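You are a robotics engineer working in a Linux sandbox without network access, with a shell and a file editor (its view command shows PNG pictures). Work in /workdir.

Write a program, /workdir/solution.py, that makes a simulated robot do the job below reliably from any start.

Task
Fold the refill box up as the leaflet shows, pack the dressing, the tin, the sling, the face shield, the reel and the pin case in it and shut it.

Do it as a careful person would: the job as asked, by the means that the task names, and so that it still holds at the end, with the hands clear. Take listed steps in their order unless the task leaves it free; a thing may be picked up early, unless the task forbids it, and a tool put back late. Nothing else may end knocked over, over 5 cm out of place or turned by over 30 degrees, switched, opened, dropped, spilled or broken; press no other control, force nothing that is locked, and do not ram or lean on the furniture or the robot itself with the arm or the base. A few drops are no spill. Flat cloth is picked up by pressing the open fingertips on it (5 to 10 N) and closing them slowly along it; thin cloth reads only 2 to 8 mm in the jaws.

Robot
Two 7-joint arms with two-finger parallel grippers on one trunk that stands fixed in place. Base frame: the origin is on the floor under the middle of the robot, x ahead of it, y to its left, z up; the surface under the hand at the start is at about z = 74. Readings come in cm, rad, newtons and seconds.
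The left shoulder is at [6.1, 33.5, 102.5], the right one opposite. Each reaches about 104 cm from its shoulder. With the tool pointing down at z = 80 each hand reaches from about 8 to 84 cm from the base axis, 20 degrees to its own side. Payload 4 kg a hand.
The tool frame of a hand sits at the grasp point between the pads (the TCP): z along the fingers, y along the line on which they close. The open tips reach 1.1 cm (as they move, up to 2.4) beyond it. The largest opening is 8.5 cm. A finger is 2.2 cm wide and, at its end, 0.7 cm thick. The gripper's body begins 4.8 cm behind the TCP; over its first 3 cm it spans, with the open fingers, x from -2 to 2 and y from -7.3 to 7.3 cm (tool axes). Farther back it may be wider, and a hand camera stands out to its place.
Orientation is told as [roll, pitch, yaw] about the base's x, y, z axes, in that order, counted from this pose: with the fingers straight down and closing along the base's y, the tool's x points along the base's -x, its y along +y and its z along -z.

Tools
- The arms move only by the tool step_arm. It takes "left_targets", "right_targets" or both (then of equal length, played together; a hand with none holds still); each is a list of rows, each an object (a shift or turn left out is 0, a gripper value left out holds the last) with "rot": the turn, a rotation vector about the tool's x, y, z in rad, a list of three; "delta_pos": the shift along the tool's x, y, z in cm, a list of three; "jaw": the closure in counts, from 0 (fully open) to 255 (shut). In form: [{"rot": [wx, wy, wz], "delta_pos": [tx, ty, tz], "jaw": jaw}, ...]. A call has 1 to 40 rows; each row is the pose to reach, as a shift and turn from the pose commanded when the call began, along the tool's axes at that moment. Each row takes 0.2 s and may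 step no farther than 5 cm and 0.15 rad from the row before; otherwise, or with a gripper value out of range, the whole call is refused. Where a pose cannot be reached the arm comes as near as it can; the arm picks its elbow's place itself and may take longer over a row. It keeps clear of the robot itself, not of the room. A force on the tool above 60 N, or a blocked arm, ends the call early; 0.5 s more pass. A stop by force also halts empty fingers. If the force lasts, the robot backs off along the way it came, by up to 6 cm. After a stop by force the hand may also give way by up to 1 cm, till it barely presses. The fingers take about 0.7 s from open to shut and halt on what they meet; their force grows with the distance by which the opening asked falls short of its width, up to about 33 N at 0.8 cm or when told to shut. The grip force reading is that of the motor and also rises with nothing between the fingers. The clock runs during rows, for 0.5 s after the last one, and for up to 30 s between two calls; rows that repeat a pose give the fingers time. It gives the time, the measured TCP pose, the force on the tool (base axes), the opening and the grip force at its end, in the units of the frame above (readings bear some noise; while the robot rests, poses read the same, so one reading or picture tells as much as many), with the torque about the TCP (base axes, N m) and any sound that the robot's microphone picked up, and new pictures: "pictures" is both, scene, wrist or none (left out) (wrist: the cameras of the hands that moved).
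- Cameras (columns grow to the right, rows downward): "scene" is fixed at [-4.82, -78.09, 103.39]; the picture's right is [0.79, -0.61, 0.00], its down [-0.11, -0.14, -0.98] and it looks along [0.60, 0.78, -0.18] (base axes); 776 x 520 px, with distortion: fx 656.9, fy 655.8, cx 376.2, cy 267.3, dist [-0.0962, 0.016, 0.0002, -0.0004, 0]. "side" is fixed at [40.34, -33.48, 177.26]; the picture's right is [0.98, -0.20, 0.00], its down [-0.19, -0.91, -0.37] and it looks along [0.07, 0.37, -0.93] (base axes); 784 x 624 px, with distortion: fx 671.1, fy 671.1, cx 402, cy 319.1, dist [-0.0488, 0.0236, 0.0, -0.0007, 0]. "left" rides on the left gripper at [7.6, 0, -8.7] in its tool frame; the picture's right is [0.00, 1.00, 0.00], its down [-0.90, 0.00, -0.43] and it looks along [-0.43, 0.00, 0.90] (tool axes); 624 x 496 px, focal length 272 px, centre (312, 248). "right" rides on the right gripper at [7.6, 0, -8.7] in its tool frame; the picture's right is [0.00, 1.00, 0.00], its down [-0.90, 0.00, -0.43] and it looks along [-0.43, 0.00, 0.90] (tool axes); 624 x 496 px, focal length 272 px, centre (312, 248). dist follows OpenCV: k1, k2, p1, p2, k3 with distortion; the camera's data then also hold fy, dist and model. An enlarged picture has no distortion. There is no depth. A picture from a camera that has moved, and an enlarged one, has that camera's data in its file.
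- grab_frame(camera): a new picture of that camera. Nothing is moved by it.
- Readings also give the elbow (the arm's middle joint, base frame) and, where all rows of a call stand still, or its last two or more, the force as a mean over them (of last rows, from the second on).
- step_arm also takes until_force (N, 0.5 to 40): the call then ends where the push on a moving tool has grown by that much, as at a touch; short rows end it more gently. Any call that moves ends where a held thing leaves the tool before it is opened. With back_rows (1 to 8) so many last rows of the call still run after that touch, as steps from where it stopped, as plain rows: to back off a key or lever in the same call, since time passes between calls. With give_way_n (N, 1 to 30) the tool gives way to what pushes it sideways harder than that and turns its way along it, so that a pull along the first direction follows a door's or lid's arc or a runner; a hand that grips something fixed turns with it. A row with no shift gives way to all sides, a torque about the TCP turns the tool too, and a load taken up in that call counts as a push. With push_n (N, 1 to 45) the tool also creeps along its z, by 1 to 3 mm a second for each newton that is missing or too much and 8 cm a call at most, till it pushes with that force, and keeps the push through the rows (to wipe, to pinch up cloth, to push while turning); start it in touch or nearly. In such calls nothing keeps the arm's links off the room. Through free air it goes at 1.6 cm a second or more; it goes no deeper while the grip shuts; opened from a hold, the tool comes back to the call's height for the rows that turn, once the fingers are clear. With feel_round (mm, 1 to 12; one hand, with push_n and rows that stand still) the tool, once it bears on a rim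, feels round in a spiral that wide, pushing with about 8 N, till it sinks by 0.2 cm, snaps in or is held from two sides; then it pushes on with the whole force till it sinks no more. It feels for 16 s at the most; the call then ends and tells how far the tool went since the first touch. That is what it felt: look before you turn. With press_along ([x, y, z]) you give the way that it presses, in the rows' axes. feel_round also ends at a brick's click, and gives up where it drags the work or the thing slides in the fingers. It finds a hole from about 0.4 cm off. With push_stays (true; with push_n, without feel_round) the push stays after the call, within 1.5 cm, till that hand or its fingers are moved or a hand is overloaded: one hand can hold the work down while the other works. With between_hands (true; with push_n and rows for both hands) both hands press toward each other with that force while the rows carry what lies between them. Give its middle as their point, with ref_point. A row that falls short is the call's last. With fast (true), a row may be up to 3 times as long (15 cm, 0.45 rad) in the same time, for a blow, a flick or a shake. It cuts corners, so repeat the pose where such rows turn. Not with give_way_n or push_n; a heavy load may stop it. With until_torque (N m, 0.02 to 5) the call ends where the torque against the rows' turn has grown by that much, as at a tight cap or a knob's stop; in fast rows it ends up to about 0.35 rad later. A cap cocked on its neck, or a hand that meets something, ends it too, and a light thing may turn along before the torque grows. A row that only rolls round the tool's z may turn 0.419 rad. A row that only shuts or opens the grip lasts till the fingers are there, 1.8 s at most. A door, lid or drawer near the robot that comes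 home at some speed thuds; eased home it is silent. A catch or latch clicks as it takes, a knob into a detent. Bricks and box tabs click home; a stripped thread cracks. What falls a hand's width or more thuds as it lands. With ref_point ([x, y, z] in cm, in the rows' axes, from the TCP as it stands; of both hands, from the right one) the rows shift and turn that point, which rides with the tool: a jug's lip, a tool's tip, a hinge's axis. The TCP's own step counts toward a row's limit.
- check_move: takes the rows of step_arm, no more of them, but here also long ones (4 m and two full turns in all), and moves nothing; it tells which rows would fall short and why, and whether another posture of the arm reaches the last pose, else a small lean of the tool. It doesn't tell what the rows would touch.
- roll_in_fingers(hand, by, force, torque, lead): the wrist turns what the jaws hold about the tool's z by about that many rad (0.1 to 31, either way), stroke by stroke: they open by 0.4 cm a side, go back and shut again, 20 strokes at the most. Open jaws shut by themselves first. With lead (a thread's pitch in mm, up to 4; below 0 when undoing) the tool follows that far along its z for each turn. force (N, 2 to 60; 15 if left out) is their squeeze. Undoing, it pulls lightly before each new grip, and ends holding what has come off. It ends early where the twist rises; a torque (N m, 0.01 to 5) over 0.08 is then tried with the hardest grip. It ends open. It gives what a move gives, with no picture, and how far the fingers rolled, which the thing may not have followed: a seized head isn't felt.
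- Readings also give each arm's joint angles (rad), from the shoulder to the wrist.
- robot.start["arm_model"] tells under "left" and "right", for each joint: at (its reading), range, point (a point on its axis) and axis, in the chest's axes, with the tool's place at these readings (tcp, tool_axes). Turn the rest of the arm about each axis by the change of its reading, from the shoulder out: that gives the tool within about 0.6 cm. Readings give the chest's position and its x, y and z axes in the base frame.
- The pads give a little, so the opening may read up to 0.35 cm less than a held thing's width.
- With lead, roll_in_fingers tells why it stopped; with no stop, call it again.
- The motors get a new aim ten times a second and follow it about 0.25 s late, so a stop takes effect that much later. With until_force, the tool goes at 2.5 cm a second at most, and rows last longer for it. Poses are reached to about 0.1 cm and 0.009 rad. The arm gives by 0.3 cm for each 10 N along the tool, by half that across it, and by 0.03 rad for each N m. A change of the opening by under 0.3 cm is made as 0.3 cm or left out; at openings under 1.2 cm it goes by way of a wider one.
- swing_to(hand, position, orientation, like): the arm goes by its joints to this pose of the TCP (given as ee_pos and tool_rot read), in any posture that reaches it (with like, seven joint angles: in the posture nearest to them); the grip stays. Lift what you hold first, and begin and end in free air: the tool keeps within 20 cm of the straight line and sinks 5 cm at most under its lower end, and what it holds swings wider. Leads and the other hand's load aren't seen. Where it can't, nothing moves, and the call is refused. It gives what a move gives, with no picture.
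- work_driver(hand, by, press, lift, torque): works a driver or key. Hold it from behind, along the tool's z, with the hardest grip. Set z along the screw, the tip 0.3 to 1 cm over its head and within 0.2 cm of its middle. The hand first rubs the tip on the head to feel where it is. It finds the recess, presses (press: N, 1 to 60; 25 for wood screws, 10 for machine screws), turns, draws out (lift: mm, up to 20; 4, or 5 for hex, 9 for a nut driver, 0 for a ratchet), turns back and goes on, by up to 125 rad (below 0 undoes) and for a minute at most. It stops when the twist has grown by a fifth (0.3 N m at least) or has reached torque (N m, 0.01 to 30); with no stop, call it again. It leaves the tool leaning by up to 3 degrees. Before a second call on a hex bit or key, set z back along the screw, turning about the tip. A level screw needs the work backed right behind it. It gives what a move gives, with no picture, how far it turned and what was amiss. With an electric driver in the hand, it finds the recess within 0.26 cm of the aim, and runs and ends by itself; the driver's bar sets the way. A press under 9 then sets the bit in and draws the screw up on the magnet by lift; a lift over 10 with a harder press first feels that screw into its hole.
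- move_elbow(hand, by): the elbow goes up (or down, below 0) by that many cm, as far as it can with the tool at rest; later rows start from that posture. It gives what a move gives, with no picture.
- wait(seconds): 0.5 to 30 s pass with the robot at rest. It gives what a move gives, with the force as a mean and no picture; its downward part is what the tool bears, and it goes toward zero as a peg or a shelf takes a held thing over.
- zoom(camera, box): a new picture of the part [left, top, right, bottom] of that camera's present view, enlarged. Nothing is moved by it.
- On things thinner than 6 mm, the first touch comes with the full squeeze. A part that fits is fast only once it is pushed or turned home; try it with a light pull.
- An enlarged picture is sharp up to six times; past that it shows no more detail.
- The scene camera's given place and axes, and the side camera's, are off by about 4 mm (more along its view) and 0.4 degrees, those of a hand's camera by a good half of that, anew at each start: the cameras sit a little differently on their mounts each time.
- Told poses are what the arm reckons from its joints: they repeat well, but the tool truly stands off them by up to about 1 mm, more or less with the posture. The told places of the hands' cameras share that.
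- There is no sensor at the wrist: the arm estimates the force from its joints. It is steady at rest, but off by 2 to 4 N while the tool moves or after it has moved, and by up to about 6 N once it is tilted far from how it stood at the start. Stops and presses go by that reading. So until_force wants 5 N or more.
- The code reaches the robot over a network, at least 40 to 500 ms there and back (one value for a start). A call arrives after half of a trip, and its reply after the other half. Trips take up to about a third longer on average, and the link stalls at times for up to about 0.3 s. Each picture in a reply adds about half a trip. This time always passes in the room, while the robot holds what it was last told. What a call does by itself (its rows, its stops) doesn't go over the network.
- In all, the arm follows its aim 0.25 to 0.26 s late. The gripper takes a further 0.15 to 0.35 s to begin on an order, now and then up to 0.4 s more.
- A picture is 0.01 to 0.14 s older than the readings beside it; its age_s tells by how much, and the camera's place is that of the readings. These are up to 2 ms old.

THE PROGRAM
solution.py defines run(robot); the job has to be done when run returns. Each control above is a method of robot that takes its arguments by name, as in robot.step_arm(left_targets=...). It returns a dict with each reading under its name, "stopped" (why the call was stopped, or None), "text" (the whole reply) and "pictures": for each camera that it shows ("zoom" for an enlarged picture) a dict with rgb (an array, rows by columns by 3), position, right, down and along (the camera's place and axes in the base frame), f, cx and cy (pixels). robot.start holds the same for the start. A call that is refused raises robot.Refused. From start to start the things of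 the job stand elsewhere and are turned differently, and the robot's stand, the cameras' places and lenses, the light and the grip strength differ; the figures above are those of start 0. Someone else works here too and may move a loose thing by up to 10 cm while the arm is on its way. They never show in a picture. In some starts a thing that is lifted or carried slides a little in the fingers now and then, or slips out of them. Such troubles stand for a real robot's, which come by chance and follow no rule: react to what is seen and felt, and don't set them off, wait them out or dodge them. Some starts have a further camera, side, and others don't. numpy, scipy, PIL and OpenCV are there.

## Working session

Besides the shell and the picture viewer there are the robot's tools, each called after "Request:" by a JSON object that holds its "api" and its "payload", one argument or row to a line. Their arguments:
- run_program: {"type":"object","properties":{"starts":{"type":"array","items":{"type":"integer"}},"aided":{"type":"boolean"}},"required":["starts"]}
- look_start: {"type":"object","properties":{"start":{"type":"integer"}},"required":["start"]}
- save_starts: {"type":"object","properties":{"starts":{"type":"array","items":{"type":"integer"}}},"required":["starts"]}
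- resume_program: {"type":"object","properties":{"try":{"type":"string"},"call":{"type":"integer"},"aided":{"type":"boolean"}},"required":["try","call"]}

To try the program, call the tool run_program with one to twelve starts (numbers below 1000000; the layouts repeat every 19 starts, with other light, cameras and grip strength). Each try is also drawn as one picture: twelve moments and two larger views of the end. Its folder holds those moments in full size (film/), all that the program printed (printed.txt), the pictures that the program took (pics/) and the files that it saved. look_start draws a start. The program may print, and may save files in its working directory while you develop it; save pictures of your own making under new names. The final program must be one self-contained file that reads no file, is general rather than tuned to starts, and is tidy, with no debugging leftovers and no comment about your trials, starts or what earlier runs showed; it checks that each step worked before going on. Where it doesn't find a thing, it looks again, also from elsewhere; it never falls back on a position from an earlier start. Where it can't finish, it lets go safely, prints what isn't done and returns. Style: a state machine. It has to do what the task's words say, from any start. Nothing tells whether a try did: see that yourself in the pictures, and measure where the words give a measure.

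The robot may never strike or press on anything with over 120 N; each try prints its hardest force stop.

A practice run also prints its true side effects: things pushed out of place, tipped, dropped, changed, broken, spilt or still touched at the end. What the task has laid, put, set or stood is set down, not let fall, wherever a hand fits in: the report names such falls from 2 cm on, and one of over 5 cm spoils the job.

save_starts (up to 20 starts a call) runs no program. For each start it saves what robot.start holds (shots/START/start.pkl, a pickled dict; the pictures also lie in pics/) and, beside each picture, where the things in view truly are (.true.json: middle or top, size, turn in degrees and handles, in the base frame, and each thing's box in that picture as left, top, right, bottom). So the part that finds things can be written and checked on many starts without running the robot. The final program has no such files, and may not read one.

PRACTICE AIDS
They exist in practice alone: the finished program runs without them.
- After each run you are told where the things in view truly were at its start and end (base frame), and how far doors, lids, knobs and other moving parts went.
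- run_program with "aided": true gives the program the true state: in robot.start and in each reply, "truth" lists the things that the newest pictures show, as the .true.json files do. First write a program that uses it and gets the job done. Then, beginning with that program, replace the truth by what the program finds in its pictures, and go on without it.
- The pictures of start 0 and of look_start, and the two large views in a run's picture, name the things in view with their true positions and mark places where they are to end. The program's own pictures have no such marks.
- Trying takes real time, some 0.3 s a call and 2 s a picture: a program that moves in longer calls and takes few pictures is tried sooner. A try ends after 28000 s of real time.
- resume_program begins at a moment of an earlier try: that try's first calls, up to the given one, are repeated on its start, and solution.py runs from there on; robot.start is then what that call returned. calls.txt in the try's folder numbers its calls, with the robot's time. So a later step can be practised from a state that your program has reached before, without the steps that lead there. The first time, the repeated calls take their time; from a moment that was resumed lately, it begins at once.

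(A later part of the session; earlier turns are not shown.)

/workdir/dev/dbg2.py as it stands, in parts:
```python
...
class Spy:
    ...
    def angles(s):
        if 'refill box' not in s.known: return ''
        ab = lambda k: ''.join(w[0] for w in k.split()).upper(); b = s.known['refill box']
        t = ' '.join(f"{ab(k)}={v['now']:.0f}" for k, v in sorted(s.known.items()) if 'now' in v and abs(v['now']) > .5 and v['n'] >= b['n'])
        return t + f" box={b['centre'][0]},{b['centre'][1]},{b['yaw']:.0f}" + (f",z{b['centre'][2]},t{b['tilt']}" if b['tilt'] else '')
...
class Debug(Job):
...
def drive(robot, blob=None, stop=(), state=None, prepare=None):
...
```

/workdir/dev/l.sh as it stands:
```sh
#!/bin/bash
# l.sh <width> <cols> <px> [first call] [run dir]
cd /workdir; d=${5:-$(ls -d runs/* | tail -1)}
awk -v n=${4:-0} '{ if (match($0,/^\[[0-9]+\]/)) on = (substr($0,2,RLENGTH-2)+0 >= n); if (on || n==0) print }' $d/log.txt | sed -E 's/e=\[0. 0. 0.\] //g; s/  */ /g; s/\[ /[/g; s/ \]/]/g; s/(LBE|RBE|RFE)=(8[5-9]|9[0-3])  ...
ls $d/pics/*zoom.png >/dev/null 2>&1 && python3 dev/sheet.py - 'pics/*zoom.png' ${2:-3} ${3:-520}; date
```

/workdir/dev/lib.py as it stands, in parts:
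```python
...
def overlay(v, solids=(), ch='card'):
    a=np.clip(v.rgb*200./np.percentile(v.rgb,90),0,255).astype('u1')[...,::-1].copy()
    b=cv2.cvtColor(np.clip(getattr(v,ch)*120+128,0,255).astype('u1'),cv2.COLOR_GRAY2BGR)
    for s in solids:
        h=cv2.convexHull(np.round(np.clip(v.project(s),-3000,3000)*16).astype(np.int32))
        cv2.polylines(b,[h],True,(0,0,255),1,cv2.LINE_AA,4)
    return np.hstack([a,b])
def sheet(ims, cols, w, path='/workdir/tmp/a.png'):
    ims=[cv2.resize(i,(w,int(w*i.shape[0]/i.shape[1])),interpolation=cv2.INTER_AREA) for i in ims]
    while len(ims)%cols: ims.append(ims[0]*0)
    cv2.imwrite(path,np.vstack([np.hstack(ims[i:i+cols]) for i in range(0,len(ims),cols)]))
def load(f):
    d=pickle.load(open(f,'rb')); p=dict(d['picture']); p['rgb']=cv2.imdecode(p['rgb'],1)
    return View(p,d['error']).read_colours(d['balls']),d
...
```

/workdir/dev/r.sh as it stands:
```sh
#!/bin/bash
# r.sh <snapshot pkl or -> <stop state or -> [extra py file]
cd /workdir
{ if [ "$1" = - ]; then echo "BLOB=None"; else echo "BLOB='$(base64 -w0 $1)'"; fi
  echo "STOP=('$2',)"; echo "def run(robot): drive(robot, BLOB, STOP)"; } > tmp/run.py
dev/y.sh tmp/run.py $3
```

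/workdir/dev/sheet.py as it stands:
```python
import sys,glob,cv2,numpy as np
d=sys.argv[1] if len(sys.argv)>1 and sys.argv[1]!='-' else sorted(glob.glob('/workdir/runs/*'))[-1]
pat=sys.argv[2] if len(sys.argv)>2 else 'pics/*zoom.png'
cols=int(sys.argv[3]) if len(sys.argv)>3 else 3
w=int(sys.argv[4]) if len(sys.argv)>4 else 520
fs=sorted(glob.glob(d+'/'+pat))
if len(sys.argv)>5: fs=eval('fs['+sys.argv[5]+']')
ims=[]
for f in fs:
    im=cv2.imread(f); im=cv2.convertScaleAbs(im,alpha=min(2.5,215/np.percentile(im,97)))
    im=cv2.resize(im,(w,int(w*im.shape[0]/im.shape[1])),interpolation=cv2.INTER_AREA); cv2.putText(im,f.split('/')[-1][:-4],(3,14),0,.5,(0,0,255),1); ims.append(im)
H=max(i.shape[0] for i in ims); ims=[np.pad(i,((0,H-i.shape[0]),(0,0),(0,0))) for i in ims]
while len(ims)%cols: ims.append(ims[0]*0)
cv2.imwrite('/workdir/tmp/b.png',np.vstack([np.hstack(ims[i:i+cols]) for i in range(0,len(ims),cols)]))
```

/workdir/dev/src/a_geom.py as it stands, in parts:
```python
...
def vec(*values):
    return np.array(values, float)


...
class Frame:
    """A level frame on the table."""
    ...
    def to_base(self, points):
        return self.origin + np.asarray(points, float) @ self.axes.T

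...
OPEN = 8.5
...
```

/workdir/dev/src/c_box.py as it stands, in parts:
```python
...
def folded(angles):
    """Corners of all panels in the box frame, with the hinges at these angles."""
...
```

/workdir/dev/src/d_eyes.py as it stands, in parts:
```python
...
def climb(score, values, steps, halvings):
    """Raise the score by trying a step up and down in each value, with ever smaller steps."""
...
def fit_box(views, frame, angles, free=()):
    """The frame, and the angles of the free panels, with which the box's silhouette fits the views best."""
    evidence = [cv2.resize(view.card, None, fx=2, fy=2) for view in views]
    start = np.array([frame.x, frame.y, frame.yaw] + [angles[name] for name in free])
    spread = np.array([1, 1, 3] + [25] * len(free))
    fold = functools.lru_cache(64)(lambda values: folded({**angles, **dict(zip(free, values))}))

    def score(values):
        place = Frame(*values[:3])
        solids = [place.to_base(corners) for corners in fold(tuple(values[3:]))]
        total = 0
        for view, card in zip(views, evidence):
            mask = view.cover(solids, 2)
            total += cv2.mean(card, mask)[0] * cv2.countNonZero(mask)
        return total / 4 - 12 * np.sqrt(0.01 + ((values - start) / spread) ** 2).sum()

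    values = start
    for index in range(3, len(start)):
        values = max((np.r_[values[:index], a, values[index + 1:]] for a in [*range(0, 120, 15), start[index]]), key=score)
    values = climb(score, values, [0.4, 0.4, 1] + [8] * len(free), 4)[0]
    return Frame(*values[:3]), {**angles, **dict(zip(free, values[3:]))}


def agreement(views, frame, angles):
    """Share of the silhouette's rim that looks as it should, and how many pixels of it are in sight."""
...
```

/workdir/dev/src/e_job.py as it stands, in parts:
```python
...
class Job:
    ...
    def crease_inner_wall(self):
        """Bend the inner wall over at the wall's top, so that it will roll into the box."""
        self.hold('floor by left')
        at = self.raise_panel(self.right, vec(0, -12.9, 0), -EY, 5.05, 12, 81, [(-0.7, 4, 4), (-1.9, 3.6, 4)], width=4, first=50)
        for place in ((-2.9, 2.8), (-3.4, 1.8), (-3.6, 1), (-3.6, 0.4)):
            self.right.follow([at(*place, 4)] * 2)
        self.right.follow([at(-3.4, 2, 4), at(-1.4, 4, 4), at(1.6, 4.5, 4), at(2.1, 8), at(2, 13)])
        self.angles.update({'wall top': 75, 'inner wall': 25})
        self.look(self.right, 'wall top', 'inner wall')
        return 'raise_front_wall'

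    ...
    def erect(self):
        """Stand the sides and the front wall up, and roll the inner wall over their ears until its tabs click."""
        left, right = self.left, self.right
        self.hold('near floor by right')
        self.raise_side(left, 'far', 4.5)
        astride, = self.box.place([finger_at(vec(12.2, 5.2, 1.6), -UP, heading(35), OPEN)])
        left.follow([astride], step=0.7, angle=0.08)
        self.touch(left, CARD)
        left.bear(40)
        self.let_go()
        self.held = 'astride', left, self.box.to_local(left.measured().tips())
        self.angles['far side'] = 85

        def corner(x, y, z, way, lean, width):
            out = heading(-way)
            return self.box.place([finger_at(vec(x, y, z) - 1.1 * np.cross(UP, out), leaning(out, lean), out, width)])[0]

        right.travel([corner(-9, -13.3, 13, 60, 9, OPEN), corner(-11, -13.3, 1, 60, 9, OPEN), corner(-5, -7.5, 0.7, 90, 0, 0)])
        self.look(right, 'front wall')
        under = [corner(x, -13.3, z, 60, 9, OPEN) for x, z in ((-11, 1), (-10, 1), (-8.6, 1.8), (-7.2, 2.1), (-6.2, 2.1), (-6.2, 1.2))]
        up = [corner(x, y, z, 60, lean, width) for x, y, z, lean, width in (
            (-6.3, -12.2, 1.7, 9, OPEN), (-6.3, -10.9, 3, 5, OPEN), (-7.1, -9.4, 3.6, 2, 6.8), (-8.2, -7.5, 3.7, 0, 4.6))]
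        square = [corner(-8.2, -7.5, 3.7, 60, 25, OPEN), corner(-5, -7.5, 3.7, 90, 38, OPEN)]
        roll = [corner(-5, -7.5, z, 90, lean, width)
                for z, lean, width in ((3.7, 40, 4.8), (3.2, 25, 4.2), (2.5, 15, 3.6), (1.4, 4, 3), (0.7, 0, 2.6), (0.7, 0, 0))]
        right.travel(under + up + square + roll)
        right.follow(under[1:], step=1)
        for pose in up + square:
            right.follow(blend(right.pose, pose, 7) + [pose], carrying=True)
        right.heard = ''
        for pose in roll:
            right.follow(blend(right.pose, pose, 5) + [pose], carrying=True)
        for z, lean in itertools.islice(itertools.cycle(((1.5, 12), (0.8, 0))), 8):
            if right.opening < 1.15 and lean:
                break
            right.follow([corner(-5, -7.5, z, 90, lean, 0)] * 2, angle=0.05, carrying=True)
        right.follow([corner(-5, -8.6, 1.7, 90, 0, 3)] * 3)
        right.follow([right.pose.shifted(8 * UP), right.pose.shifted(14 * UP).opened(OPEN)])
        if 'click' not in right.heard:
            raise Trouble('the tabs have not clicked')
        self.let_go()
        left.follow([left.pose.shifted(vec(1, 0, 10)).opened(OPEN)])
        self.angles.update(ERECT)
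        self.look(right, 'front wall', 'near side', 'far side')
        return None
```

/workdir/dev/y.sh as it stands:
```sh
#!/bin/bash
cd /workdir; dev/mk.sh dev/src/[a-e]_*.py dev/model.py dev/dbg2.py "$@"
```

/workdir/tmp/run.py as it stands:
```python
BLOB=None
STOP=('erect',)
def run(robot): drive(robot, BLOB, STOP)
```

Request:
{"api": "resume_program", "payload": {
  "try": "050_start1",
  "call": 119,
  "aided": true
}}

```text
start 1: the program ran to its end; ended at 302 s after 37 calls; force stops 0; side effects: rf is still touched; rf front is still touched; rf roll is still touched; rf left side is still touched; rf right side is still touched; picture: runs/053_start1/film.png
truly, at the start (base frame, cm): refill box middle [38.1, 17.8, 74.1], turned -86.0 degrees; dressing middle [53.8, -25.0, 75.3], turned -60.0 degrees; refill box inside top [38.3, 17.8, 74.3], turned -86.0 degrees; tin middle [49.4, -16.8, 75.3], turned -67.0 degrees; sling middle [46.2, -29.1, 75.4], turned -57.0 degrees; face shield middle [38.7, -33.2, 75.3], turned -65.0 degrees; reel middle [41.8, -20.8, 75.2], turned -64.0 degrees; pin case middle [34.2, -24.9, 75.2], turned -61.0 degrees; refill box right lid wing middle [58.9, 7.0, 74.1], turned to 0.0 degrees (shut 90.0, open 0.0); refill box right back ear middle [49.0, 5.4, 74.1], turned to 0.0 degrees (shut 90.0, open 0.0); refill box lid middle [57.8, 19.1, 74.1], turned to 0.0 degrees (shut 90.0, open 0.0); refill box back wall middle [48.2, 18.5, 74.1], turned to -0.0 degrees (shut 90.0, open 0.0); refill box right side middle [38.9, 4.7, 74.1], turned to 0.0 degrees (shut 90.0, open 0.0); refill box lid flap middle [67.0, 19.6, 74.1], turned to 0.0 degrees (shut 90.0, open 0.0); refill tray middle [44.0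, -25.0, 74.6], turned -62.0 degrees; refill box left lid wing middle [57.4, 31.1, 74.1], turned to 0.0 degrees (shut 90.0, open 0.0)
truly, at the end (base frame, cm): refill box middle [47.0, 17.0, 74.1], turned -1.0 degrees; dressing middle [53.8, -25.0, 75.3], turned -60.0 degrees; refill box inside top [47.0, 17.2, 74.3], turned -1.0 degrees; tin middle [49.4, -16.8, 75.3], turned -67.0 degrees; sling middle [46.2, -29.1, 75.4], turned -57.0 degrees; face shield middle [38.7, -33.2, 75.3], turned -65.0 degrees; reel middle [41.8, -20.8, 75.2], turned -64.0 degrees; pin case middle [34.2, -24.9, 75.2], turned -61.0 degrees; refill box right side middle [58.4, 16.9, 76.5], turned to 72.5 degrees (shut 90.0, open 0.0); refill box left front ear middle [39.2, 9.8, 76.6], turned to 89.5 degrees (shut 90.0, open 0.0); refill box right back ear middle [55.8, 24.3, 77.3], turned to 89.5 degrees (shut 90.0, open 0.0); refill box left side middle [36.4, 17.1, 76.6], turned to 90.8 degrees (shut 90.0, open 0.0); refill box right front ear middle [55.6, 10.2, 77.4], turned to 100.3 degrees (shut 90.0, open 0.0); refill box inner wall middle [46.9, 11.2, 80.2], turned to 76.8 degrees (shut 90.0, open 0.0); refill box wall top middle [46.9, 8.9, 79.4], turned to 8.5 degrees (shut 90.0, open 0.0); refill box front wall middle [46.9, 9.1, 76.6], turned to 83.8 degrees (shut 90.0, open 0.0)
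truly, parts that move: refill box right lid wing turns from 90 (shut) to 0 (open) degrees: 0 at the start, 0 to 0 on the way, 0 at the end; refill box right back ear turns from 90 (shut) to 0 (open) degrees: 0 at the start, 0 to 89.5 on the way, 89.5 at the end; refill box lid turns from 90 (shut) to 0 (open) degrees: 0 at the start, 0 to 0 on the way, -0 at the end; refill box back wall turns from 90 (shut) to 0 (open) degrees: -0 at the start, -0 to -0 on the way, 0 at the end; refill box right side turns from 90 (shut) to 0 (open) degrees: 0 at the start, 0 to 92 on the way, 72.5 at the end; refill box lid flap turns from 90 (shut) to 0 (open) degrees: 0 at the start, 0 to 0.1 on the way, 0.1 at the end; refill box left lid wing turns from 90 (shut) to 0 (open) degrees: 0 at the start, 0 to 0 on the way, 0 at the end; refill box left front ear turns from 90 (shut) to 0 (open) degrees: 89.6 at the start, 84.4 to 89.6 on the way, 89.5 at the end
```

```bash
cd /workdir && dev/l.sh 200 4 400 135
```

```text
[135] raise_side/raise_panel |l e=[0.41 0.01 -0.14] F=[8.6 1.1 -2.3] w=8.52 z=3.92 FW=34 IW=84 LFE=85 LS=46 RS=92 box=47.0,17.0,-1
[136] drive/erect |l e=[0.07 -0.03 -0.09] F=[2.2 -0.4 1.5] w=8.52 z=1.51 FW=34 IW=84 LFE=85 LS=46 RS=77 box=47.0,17.0,-1
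[137] feel/shift |l F=[1.2 -1.3 2.2] w=8.52 z=0.58 FW=34 IW=84 LFE=84 LS=46 RS=75 box=47.0,17.0,-1
[138] erect/bear |l F=[3.2 -0.4 38.2] w=8.68 z=0.28 FW=34 IW=84 LFE=84 LS=46 RS=73 box=47.0,17.0,-1
 (139 step_arm) stopped in row 2 (right hand): the held thing left the tool; the commanded pose is now the measured one
[140] let_go/release |r e=[-0.04 -0.02 -0.04] F=[0.6 0.5 -0.5] w=4.99 z=3.09 FW=34 IW=84 LFE=84 LS=46 RS=73 box=47.0,17.0,-1
[143] travel/travel |r e=[0.05 0.04 0.08] F=[1.5 0.5 -1.] w=8.47 z=13.06 FW=34 IW=84 LFE=84 LS=46 RS=73 box=47.0,17.0,-1
[144] LOOK [47.1 16.63 -0.38] err [0.1 -0.37 0.62] 0.99 766 front wall=32(34)
[146] travel/travel |r e=[0.05 0.02 0.05] F=[-1.6 0.4 -2.] w=8.47 z=1.03 FW=34 LFE=84 LS=46 RS=73 WT=10 box=47.0,17.0,-1
[148] drive/erect |r e=[-0.42 0.15 0.22] F=[-9.8 0.3 3.1] w=8.52 z=1.39 FW=34 IW=84 LFE=88 LS=92 RS=73 WT=10 box=47.0,17.0,-1
[150] drive/erect |r e=[-0.33 -0.23 -0.15] F=[-5.4 -2.8 -0.2] w=8.47 z=1.53 FW=34 IW=84 LFE=88 LS=92 RS=73 WT=10 box=47.0,17.0,-1
[152] drive/erect |r e=[-0.25 -0.26 -0.11] F=[-3.9 -2.7 -1.9] w=8.52 z=2.90 FW=45 IW=84 LFE=88 LS=92 RS=73 WT=10 box=47.0,17.0,-1
[154] drive/erect |r e=[-0.23 -0.27 -0.18] F=[-4.3 -3.7 -1.7] w=6.79 z=3.40 FW=64 IW=84 LFE=89 LS=92 RS=72 WT=10 box=47.0,17.0,-1
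 (155 step_arm) stopped in row 8 (right hand): the held thing left the tool; the commanded pose is now the measured one
[156] drive/erect |r F=[0.1 -0.9 0.5] w=4.68 z=3.64 FW=84 IW=77 LFE=90 LS=91 RFE=100 RS=72 WT=8 box=47.0,17.0,-1
Traceback (most recent call last):
 File "solution.py", line 983, in erect
 right.follow(blend(right.pose, pose, 7) + [pose], carrying=True)
 ~~~~~~~~~~~~^^^^^^^^^^^^^^^^^^^^^^^^^^^^^^^^^^^^^^^^^^^^^^^^^^^^
 File "solution.py", line 1040, in follow
 try: return _follow(self, poses, *a, **k)
 ~~~~~~~^^^^^^^^^^^^^^^^^^^^^^
 File "solution.py", line 277, in follow
 raise Trouble(f'the {self.side} hand was stopped: {stopped}')
<run_path>.Trouble: the right hand was stopped: stopped in row 8 (right hand): the held thing left the tool; the commanded pose is now the measured one

[156] EXC |l e=[0.02 0.04 -0.03] F=[3.6 -0.1 38.3] w=8.68 z=0.27 |r F=[0.1 -0.9 0.5] w=4.68 z=3.64 FW=84 IW=77 LFE=90 LS=91 RFE=100 RS=72 WT=8 box=47.0,17.0,-1
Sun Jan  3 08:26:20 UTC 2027
```

View /workdir/tmp/b.png

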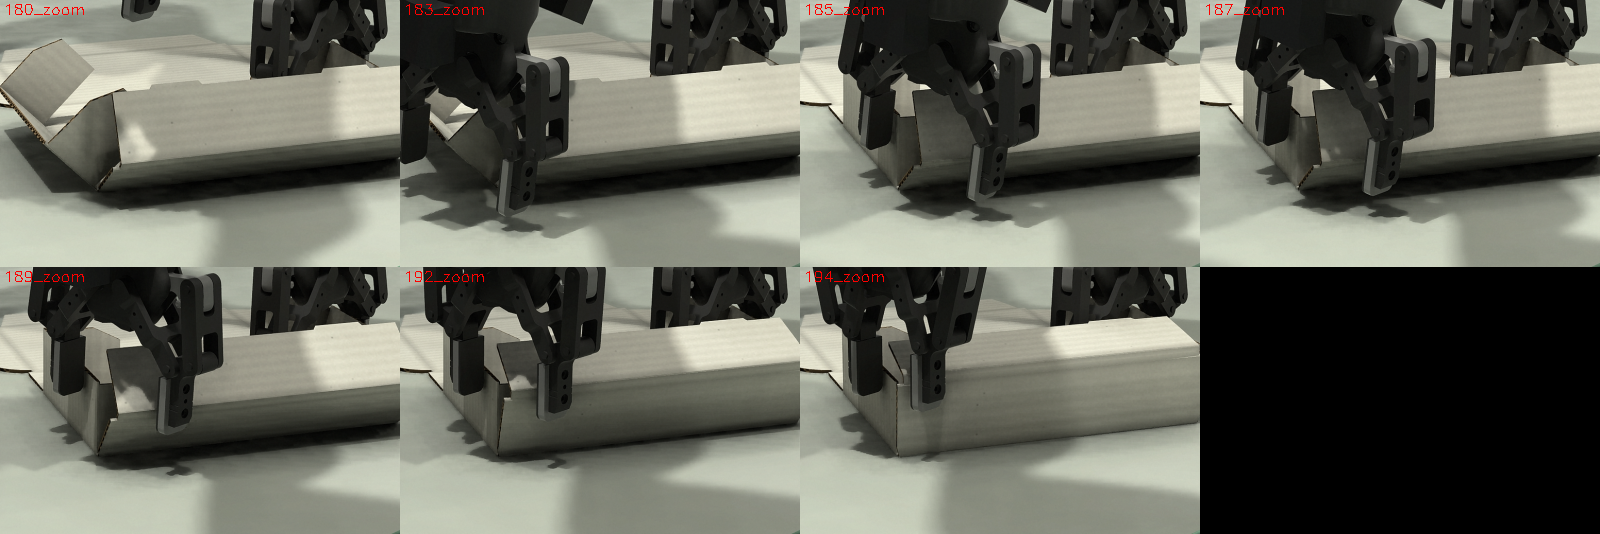

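```bash
cd /workdir && python3 - <<'E'
p='dev/src/d_eyes.py'; s=open(p).read()
old=s[s.index("    for index in range(3, len(start)):"):s.index("    values = climb(score, values, [0.4")]
new='''    for first in range(3, len(start) - (len(free) > 1)):        # panels are tried in pairs, as one may hang on the other
        choices = [[*range(0, 106, 15), value] for value in values[first:first + 2]]
        values = max((np.r_[values[:first], pair, values[first + 2:]] for pair in itertools.product(*choices)), key=score)
'''
s=s.replace(old,new); open(p,'w').write(s)
p='dev/src/e_job.py'; s=open(p).read()
s=s.replace(", carrying=True)",")").replace("vec(12.2, 5.2, 1.6)","vec(11.15, 5.2, 1.6)")
open(p,'w').write(s)
E
cat > tmp/t5.py <<'E'
exec(open('/workdir/dev/lib.py').read())
for f in ['runs/049_start1/v100.pkl','runs/049_start1/v102.pkl','runs/049_start1/v108.pkl','runs/053_start1/v144.pkl','runs/053_start1/v124.pkl']:
    v,d=load(f); t=time.time(); a=dict(d['angles']); a.update({'wall top':75,'inner wall':25})
    k=d['known']; a['front wall']=round(k['front wall']['now'])
    fr,an=fit_box([v],Frame(*d['box']),a,('wall top','inner wall'))
    print(f,vec(fr.x,fr.y,fr.yaw),k['refill box']['centre'],an['wall top'],an['inner wall'],agreement([v],fr,an),time.time()-t)
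E
python3 tmp/t5.py
```

```text
runs/049_start1/v100.pkl [47.02 16.68 -1.38] [47.0, 16.8, 74.1] 60.0 30.0 (np.float64(0.9830249856952127), np.float64(873.8333333333334)) 0.3554825782775879
runs/049_start1/v102.pkl [47.   16.7  -1.31] [47.0, 16.8, 74.1] 60.0 30.0 (np.float64(0.986534253492678), np.float64(990.1666666666666)) 0.3860459327697754
runs/049_start1/v108.pkl [47.   16.8  -2.06] [47.0, 17.1, 74.1] 34.5 60.0 (np.float64(0.9796264855687606), np.float64(883.5)) 0.384044885635376
runs/053_start1/v144.pkl [47.12 16.78 -0.31] [47.0, 17.0, 74.1] 32.5 62.0 (np.float64(0.9977997799779978), np.float64(757.5)) 0.49970030784606934
runs/053_start1/v124.pkl [47.32 16.53 -1.06] [47.2, 16.9, 74.2] 63.0 30.0 (np.float64(0.9936395759717315), np.float64(1179.1666666666667)) 0.40836310386657715
```

```bash
cd /workdir && cat > tmp/t5.py <<'E'
exec(open('/workdir/dev/lib.py').read())
ims=[]
for f in ['runs/049_start1/v100.pkl','runs/053_start1/v124.pkl','runs/053_start1/v144.pkl']:
    v,d=load(f); a=dict(d['angles']); a.update({'wall top':10,'inner wall':84})
    k=d['known']; a['front wall']=round(k['front wall']['now']); b=k['refill box']
    fr,an=fit_box([v],Frame(*d['box']),a,())
    print(f,vec(fr.x,fr.y,fr.yaw),b['centre'],b['yaw'],agreement([v],fr,an), v.position, v.axes[:,2])
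    ims.append(overlay(v,[Frame(*b['centre'][:2],fr.yaw).to_base(c) for c in folded(a)]))
sheet(ims,1,1250)
E
python3 tmp/t5.py
```

```text
runs/049_start1/v100.pkl [47.05 16.63 -1.5 ] [47.0, 16.8, 74.1] -1.0 (np.float64(0.9805409612765129), np.float64(856.5)) [54.29  5.55 96.98] [-0.43  0.07 -0.9 ]
runs/053_start1/v124.pkl [47.25 16.8  -1.19] [47.2, 16.9, 74.2] -1.0 (np.float64(0.9919434628975266), np.float64(1179.1666666666667)) [44.82 16.99 97.11] [-0.09 -0.03 -1.  ]
runs/053_start1/v144.pkl [47.15 16.93 -0.12] [47.0, 17.0, 74.1] -1.0 (np.float64(0.9946784922394678), np.float64(751.6666666666666)) [42.23  9.35 97.4 ] [-0.44 -0.08 -0.89]
```

View /workdir/tmp/a.png

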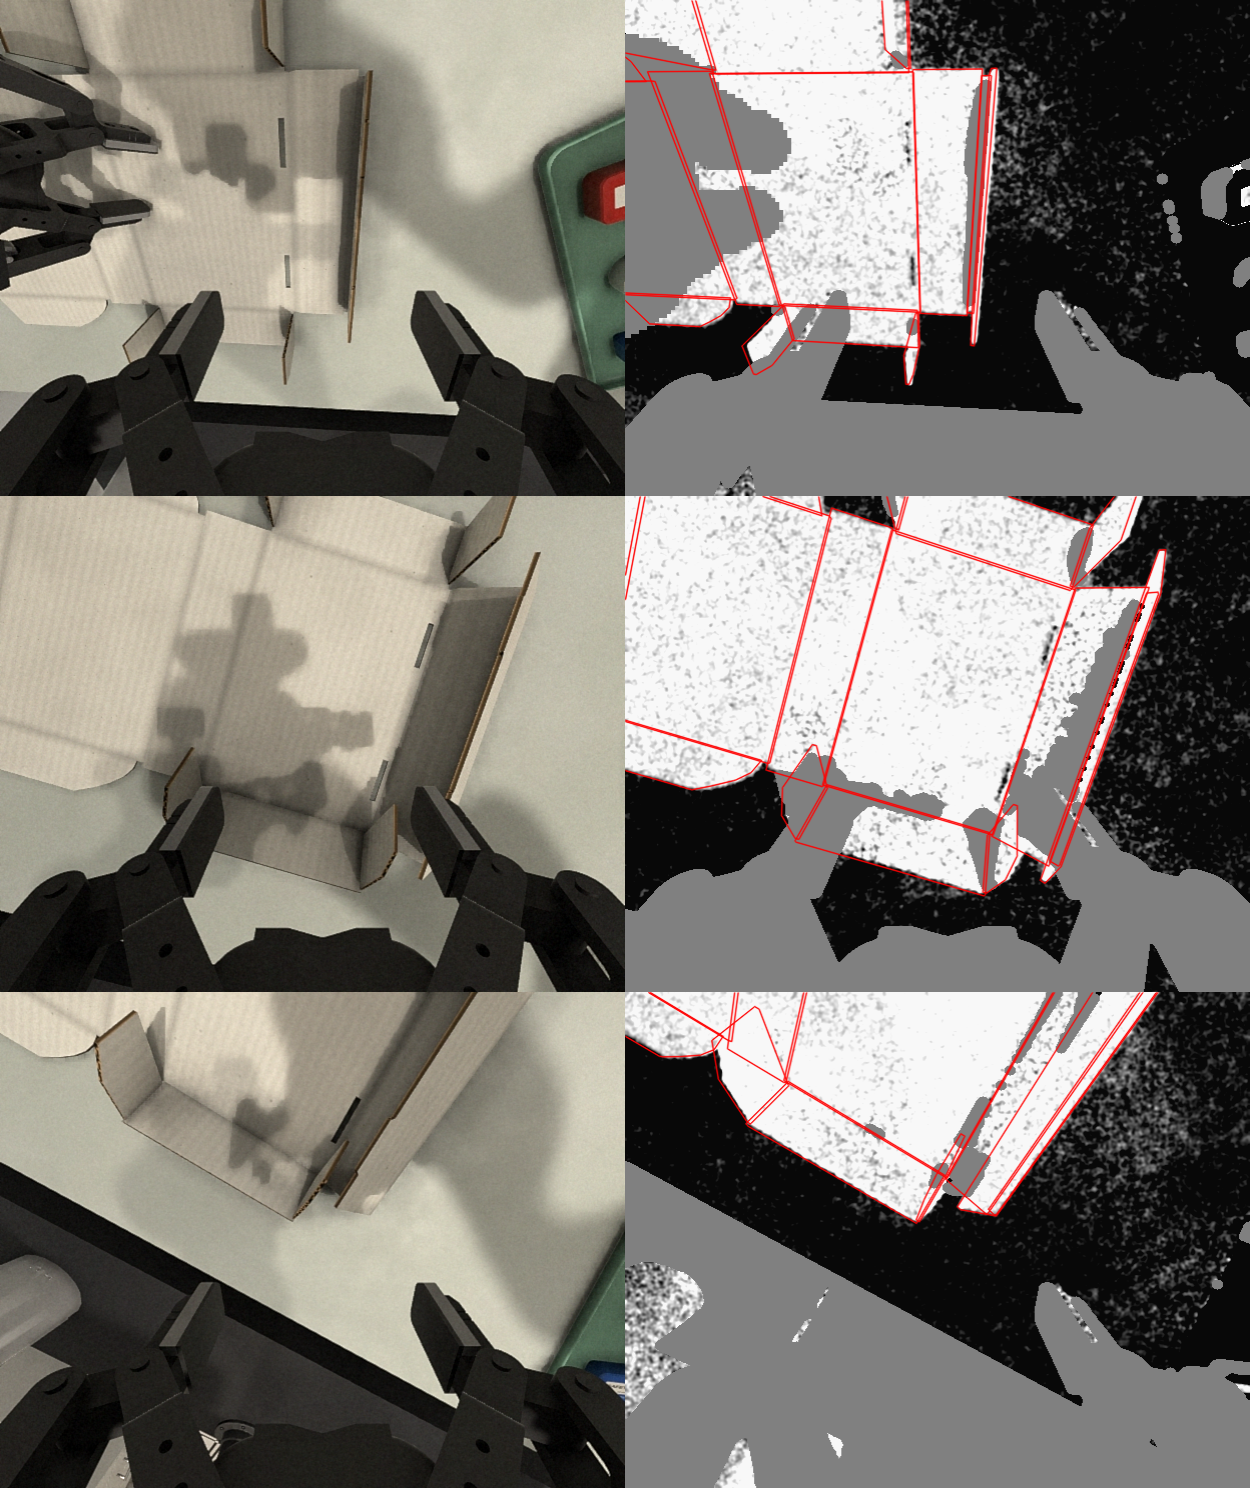

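```bash
cd /workdir && python3 - <<'E'
p='dev/src/e_job.py'; s=open(p).read()
s=s.replace("at(1.6, 4.5, 4), at(2.1, 8), at(2, 13)])","at(1.6, 4.5, 4), at(2.1, 8), at(10, 11)])")
open(p,'w').write(s)
E
cat > tmp/x.py <<'E'
SNAP=(lambda h: h.side=='right' and Debug.job.held and Debug.job.held[0]=='astride', vec(-3,-5,3), 80)
def run(robot): drive(robot,BLOB,STOP,prepare=lambda j: j.angles.update({'wall top':10,'inner wall':84}))
E
dev/r.sh runs/050_start1/s119.pkl - tmp/x.py
```

```text
(no output)
```

Request:
{"api": "resume_program", "payload": {
  "try": "050_start1",
  "call": 119,
  "aided": true
}}

```text
start 1: the program ran to its end; ended at 320 s after 50 calls; force stops 1, the hardest at 62 N; side effects: rf is still touched; rf roll is still touched; rf inner is still touched; rf right side is still touched; picture: runs/054_start1/film.png
truly, at the start (base frame, cm): refill box middle [38.1, 17.8, 74.1], turned -86.0 degrees; dressing middle [53.8, -25.0, 75.3], turned -60.0 degrees; refill box inside top [38.3, 17.8, 74.3], turned -86.0 degrees; tin middle [49.4, -16.8, 75.3], turned -67.0 degrees; sling middle [46.2, -29.1, 75.4], turned -57.0 degrees; face shield middle [38.7, -33.2, 75.3], turned -65.0 degrees; reel middle [41.8, -20.8, 75.2], turned -64.0 degrees; pin case middle [34.2, -24.9, 75.2], turned -61.0 degrees; refill box right lid wing middle [58.9, 7.0, 74.1], turned to 0.0 degrees (shut 90.0, open 0.0); refill box right back ear middle [49.0, 5.4, 74.1], turned to 0.0 degrees (shut 90.0, open 0.0); refill box lid middle [57.8, 19.1, 74.1], turned to 0.0 degrees (shut 90.0, open 0.0); refill box back wall middle [48.2, 18.5, 74.1], turned to -0.0 degrees (shut 90.0, open 0.0); refill box right side middle [38.9, 4.7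, 74.1], turned to 0.0 degrees (shut 90.0, open 0.0); refill box lid flap middle [67.0, 19.6, 74.1], turned to 0.0 degrees (shut 90.0, open 0.0); refill tray middle [44.0, -25.0, 74.6], turned -62.0 degrees; refill box left lid wing middle [57.4, 31.1, 74.1], turned to 0.0 degrees (shut 90.0, open 0.0)
truly, at the end (base frame, cm): refill box middle [46.9, 17.6, 74.1], turned -1.0 degrees; dressing middle [53.8, -25.0, 75.3], turned -60.0 degrees; refill box inside top [46.9, 17.8, 74.3], turned -1.0 degrees; tin middle [49.4, -16.8, 75.3], turned -67.0 degrees; sling middle [46.2, -29.1, 75.4], turned -57.0 degrees; face shield middle [38.7, -33.2, 75.3], turned -65.0 degrees; reel middle [41.8, -20.8, 75.2], turned -64.0 degrees; pin case middle [34.2, -24.9, 75.2], turned -61.0 degrees; refill box right side middle [57.6, 17.4, 76.6], turned to 87.9 degrees (shut 90.0, open 0.0); refill box right back ear middle [55.0, 24.8, 76.7], turned to 89.5 degrees (shut 90.0, open 0.0); refill box inner wall middle [46.8, 12.5, 79.9], turned to 73.1 degrees (shut 90.0, open 0.0); refill box wall top middle [46.8, 10.1, 79.4], turned to 11.1 degrees (shut 90.0, open 0.0); refill box left front ear middle [36.8, 12.3, 77.4], turned to 129.7 degrees (shut 90.0, open 0.0); refill box front wall middle [46.8, 10.0, 76.6], turned to 90.7 degrees (shut 90.0, open 0.0); refill box right front ear middle [54.6, 10.5, 76.7], turned to 96.2 degrees (shut 90.0, open 0.0); refill box left side middle [35.0, 17.8, 76.3], turned to 58.4 degrees (shut 90.0, open 0.0)
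truly, parts that move: refill box right lid wing turns from 90 (shut) to 0 (open) degrees: 0 at the start, 0 to 0 on the way, 0 at the end; refill box right back ear turns from 90 (shut) to 0 (open) degrees: 0 at the start, 0 to 89.5 on the way, 89.5 at the end; refill box lid turns from 90 (shut) to 0 (open) degrees: 0 at the start, 0 to 0 on the way, -0 at the end; refill box back wall turns from 90 (shut) to 0 (open) degrees: -0 at the start, -0 to -0 on the way, 0 at the end; refill box right side turns from 90 (shut) to 0 (open) degrees: 0 at the start, 0 to 92 on the way, 87.9 at the end; refill box lid flap turns from 90 (shut) to 0 (open) degrees: 0 at the start, 0 to 0.1 on the way, 0.1 at the end; refill box left lid wing turns from 90 (shut) to 0 (open) degrees: 0 at the start, 0 to 0 on the way, 0 at the end; refill box left front ear turns from 90 (shut) to 0 (open) degrees: 89.6 at the start, 85 to 129.8 on the way, 129.7 at the end
```

```bash
cd /workdir && dev/l.sh 200 4 400 135
```

```text
[135] raise_side/raise_panel |l e=[0.01 0.02 -0.08] F=[0.3 -0.5 1.3] w=8.47 z=0.03 FW=34 IW=84 LFE=85 LS=46 RS=18 box=47.1,17.1,-1
[136] raise_side/raise_panel |l e=[0.41 0.08 -0.1] F=[8.5 -1.7 -2.2] w=8.52 z=3.94 FW=34 IW=84 LFE=85 LS=46 RS=92 box=47.1,17.1,0
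[137] drive/erect |l e=[0.2 0.1 0.04] F=[1.8 2. 2.5] w=8.52 z=1.64 FW=34 LFE=85 LS=46 RS=88 box=47.1,17.1,0
[138] feel/shift |l F=[1.6 -0.2 2.4] w=8.52 z=0.76 FW=34 LFE=85 LS=46 RS=88 box=47.1,17.1,0
[139] erect/bear |l F=[4.4 -0.4 38.8] w=8.64 z=0.22 FW=34 LFE=85 LS=46 RS=92 box=47.1,17.1,0
 (140 step_arm) stopped in row 2 (right hand): the held thing left the tool; the commanded pose is now the measured one
[141] let_go/release |r e=[0. -0.05 -0.05] F=[-0.9 0.5 -1.4] w=4.99 z=3.08 FW=34 LFE=85 LS=46 RS=92 box=47.1,17.1,0
[144] travel/travel |r e=[0.07 -0.03 -0.06] F=[-0.3 1.2 -1.4] w=8.47 z=12.92 FW=34 IW=84 LFE=85 LS=46 RS=92 box=47.1,17.1,0
[145] LOOK [47.2 16.9 0.12] err [0.1 -0.2 0.12] 0.99 752 front wall=38(34)
[147] travel/travel |r e=[-0.05 -0.05 -0.06] F=[-0.4 1.3 -1.2] w=8.47 z=0.91 FW=34 LFE=85 LS=46 RS=92 WT=10 box=47.1,17.1,0
[149] drive/erect |r e=[-0.5 0.13 0.21] F=[-7.5 -1.5 5.] w=8.52 z=1.37 FW=34 IW=84 LFE=88 LS=92 RS=92 WT=10 box=47.1,17.1,0
[151] drive/erect |r e=[-0.42 -0.22 -0.25] F=[-5.9 -5.3 -2.] w=8.47 z=1.43 FW=34 IW=84 LFE=88 LS=92 RS=92 WT=10 box=47.1,17.1,0
[153] drive/erect |r e=[-0.26 -0.34 -0.25] F=[-5.2 -4.4 -2.5] w=8.52 z=2.75 FW=46 IW=84 LFE=88 LS=92 RS=92 WT=10 box=47.1,17.1,0
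[155] drive/erect |r e=[-0.28 -0.33 -0.32] F=[-4.8 -2.9 -3.4] w=6.76 z=3.25 FW=65 IW=84 LFE=89 LS=92 RS=92 WT=10 box=47.1,17.1,0
[157] drive/erect |r e=[-0.28 -0.28 -0.18] F=[-2.4 -4.2 -0.9] w=4.63 z=3.52 FW=86 IW=84 LFE=90 LS=92 RS=92 WT=10 box=47.1,17.1,0
[159] drive/erect |r e=[0.19 -0.08 0.04] F=[-0.7 -3.1 0.] w=8.52 z=3.75 IW=73 LFE=100 LS=73 RS=92 WT=8 box=47.1,17.1,0
[161] drive/erect |r e=[-0.03 -0.18 -0.13] F=[-4. -2. -2.8] w=8.52 z=3.57 FW=85 IW=70 LFE=111 LS=56 RS=92 WT=8 box=47.1,17.1,0
[163] drive/erect |r e=[0.06 -0.04 0.01] F=[-0.2 -1.9 -2.8] w=4.80 z=3.71 FW=88 IW=69 LFE=115 LS=54 RS=92 WT=8 box=47.1,17.1,0
[165] drive/erect |r e=[0.1 0.11 1.24] F=[-5.6 -6.3 21.5] w=4.39 z=4.39 FW=91 IW=66 LFE=124 LS=57 RS=92 WT=14 box=47.0,17.1,0
[167] drive/erect |r e=[0.09 0.2 2.43] F=[-8.9 -10.7 37.1] w=3.96 z=4.86 FW=91 IW=64 LFE=130 LS=59 RS=92 WT=20 box=47.0,17.1,0
 (168 step_arm) stops so far: 1, the hardest at 62 N / stopped in row 5 (right hand): the force on the tool passed its limit at 62 N (the readings are from after the stop); the commanded pose is now t
[169] drive/erect |r F=[1.1 -2.2 2.9] w=2.92 z=5.51 FW=91 IW=73 LFE=130 LS=58 RFE=96 RS=88 WT=11 box=46.9,17.6,-1
Traceback (most recent call last):
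 File "solution.py", line 987, in erect
 right.follow(blend(right.pose, pose, 5) + [pose])
 ~~~~~~~~~~~~^^^^^^^^^^^^^^^^^^^^^^^^^^^^^^^^^^^^^
 File "solution.py", line 1041, in follow
 try: return _follow(self, poses, *a, **k)
 ~~~~~~~^^^^^^^^^^^^^^^^^^^^^^
 File "solution.py", line 277, in follow
 raise Trouble(f'the {self.side} hand was stopped: {stopped}')
<run_path>.Trouble: the right hand was stopped: stopped in row 5 (right hand): the force on the tool passed its limit at 62 N (the readings are from after the stop); the commanded pose is now the meas

[169] EXC |l e=[0.23 0.28 0.05] F=[2.1 2.3 6.5] w=8.56 z=0.29 |r F=[1.1 -2.2 2.9] w=2.92 z=5.51 FW=91 IW=73 LFE=130 LS=58 RFE=96 RS=88 WT=11 box=46.9,17.6,-1
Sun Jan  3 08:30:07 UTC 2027
```

View /workdir/tmp/b.png

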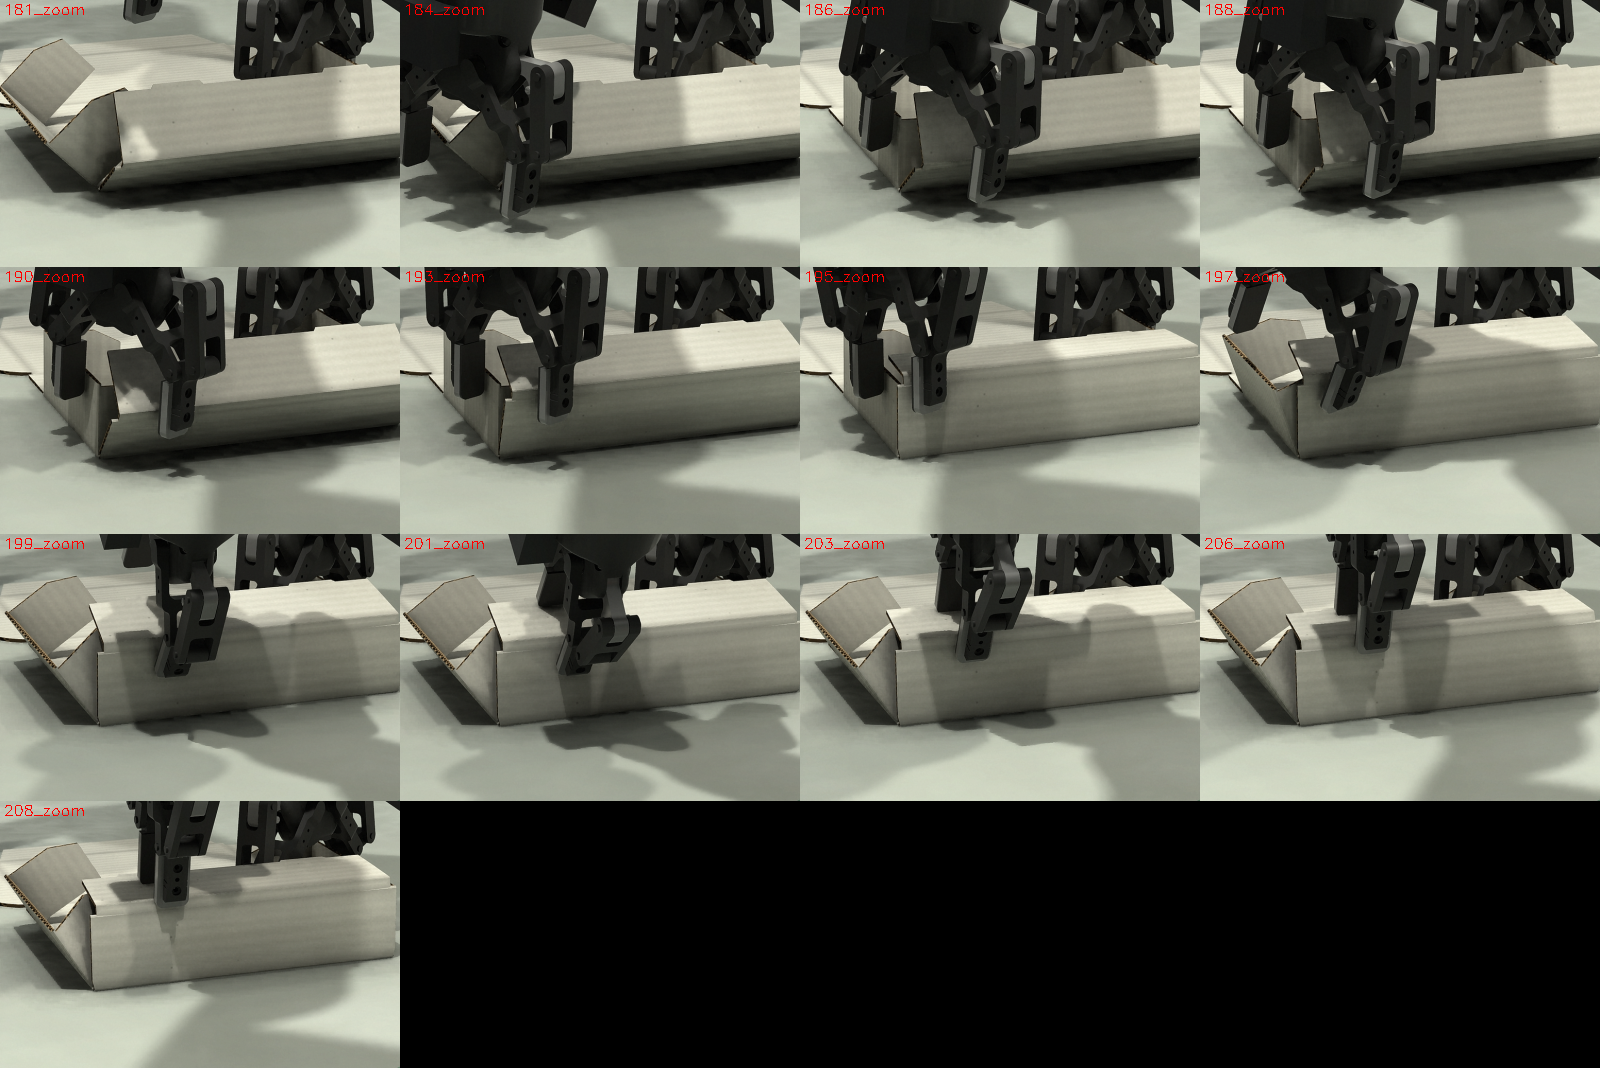

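```bash
cd /workdir && python3 - <<'E'
p='dev/src/e_job.py'; s=open(p).read()
s=s.replace("(-8.2, -7.5, 3.7, 0, 4.6))]","(-8.3, -7.0, 3.7, 0, 4.2))]")
s=s.replace("square = [corner(-8.2, -7.5, 3.7, 60, 25, OPEN), corner(-5, -7.5, 3.7, 90, 38, OPEN)]","square = [corner(-8.2, -7.0, 3.9, 60, 22, 7.5), corner(-7, -7.1, 3.8, 90, 38, 5.5)]")
s=s.replace("roll = [corner(-5, -7.5, z, 90, lean, width)","roll = [corner(-7, -7.3, z, 90, lean, width)").replace("corner(-5, -7.5, z, 90, lean, 0)","corner(-7, -7.5, z, 90, lean, 0)").replace("corner(-5, -8.6, 1.7, 90, 0, 3)","corner(-7, -8.6, 1.7, 90, 0, 3)")
open(p,'w').write(s)
E
dev/r.sh runs/050_start1/s119.pkl - tmp/x.py
```

```text
(no output)
```

Request:
{"api": "resume_program", "payload": {
  "try": "050_start1",
  "call": 119,
  "aided": true
}}

```text
start 1: the program ran to its end; ended at 327 s after 57 calls; force stops 0; side effects: rf is still touched; rf right side is still touched; picture: runs/055_start1/film.png
truly, at the start (base frame, cm): refill box middle [38.1, 17.8, 74.1], turned -86.0 degrees; dressing middle [53.8, -25.0, 75.3], turned -60.0 degrees; refill box inside top [38.3, 17.8, 74.3], turned -86.0 degrees; tin middle [49.4, -16.8, 75.3], turned -67.0 degrees; sling middle [46.2, -29.1, 75.4], turned -57.0 degrees; face shield middle [38.7, -33.2, 75.3], turned -65.0 degrees; reel middle [41.8, -20.8, 75.2], turned -64.0 degrees; pin case middle [34.2, -24.9, 75.2], turned -61.0 degrees; refill box right lid wing middle [58.9, 7.0, 74.1], turned to 0.0 degrees (shut 90.0, open 0.0); refill box right back ear middle [49.0, 5.4, 74.1], turned to 0.0 degrees (shut 90.0, open 0.0); refill box lid middle [57.8, 19.1, 74.1], turned to 0.0 degrees (shut 90.0, open 0.0); refill box back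 wall middle [48.2, 18.5, 74.1], turned to -0.0 degrees (shut 90.0, open 0.0); refill box right side middle [38.9, 4.7, 74.1], turned to 0.0 degrees (shut 90.0, open 0.0); refill box lid flap middle [67.0, 19.6, 74.1], turned to 0.0 degrees (shut 90.0, open 0.0); refill tray middle [44.0, -25.0, 74.6], turned -62.0 degrees; refill box left lid wing middle [57.4, 31.1, 74.1], turned to 0.0 degrees (shut 90.0, open 0.0)
truly, at the end (base frame, cm): refill box middle [47.1, 17.1, 74.1], turned 0.0 degrees; dressing middle [53.8, -25.0, 75.3], turned -60.0 degrees; refill box inside top [47.1, 17.3, 74.3], turned 0.0 degrees; tin middle [49.4, -16.8, 75.3], turned -67.0 degrees; sling middle [46.2, -29.1, 75.4], turned -57.0 degrees; face shield middle [38.7, -33.2, 75.3], turned -65.0 degrees; reel middle [41.8, -20.8, 75.2], turned -64.0 degrees; pin case middle [34.2, -24.9, 75.2], turned -61.0 degrees; refill box right side middle [57.7, 17.2, 76.6], turned to 92.0 degrees (shut 90.0, open 0.0); refill box right back ear middle [54.9, 24.5, 76.5], turned to 89.5 degrees (shut 90.0, open 0.0); refill box right front ear middle [54.8, 9.8, 76.5], turned to 89.6 degrees (shut 90.0, open 0.0); refill box back wall middle [47.1, 27.3, 74.2], turned to 0.0 degrees (shut 90.0, open 0.0); refill box front wall middle [47.1, 7.9, 76.0], turned to 50.1 degrees (shut 90.0, open 0.0); refill box left front ear middle [37.7, 9.7, 77.8], turned to 89.4 degrees (shut 90.0, open 0.0); refill box inner wall middle [47.1, 8.2, 79.8], turned to 77.0 degrees (shut 90.0, open 0.0); refill box wall top middle [47.1, 6.2, 78.3], turned to 22.2 degrees (shut 90.0, open 0.0)
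truly, parts that move: refill box right lid wing turns from 90 (shut) to 0 (open) degrees: 0 at the start, 0 to 0 on the way, 0 at the end; refill box right back ear turns from 90 (shut) to 0 (open) degrees: 0 at the start, 0 to 89.5 on the way, 89.5 at the end; refill box lid turns from 90 (shut) to 0 (open) degrees: 0 at the start, 0 to 0 on the way, -0 at the end; refill box back wall turns from 90 (shut) to 0 (open) degrees: -0 at the start, -0 to -0 on the way, 0 at the end; refill box right side turns from 90 (shut) to 0 (open) degrees: 0 at the start, 0 to 92 on the way, 92 at the end; refill box lid flap turns from 90 (shut) to 0 (open) degrees: 0 at the start, 0 to 0.1 on the way, 0.1 at the end; refill box left lid wing turns from 90 (shut) to 0 (open) degrees: 0 at the start, 0 to 0 on the way, 0 at the end; refill box left front ear turns from 90 (shut) to 0 (open) degrees: 89.6 at the start, 84.5 to 94.4 on the way, 89.4 at the end
```

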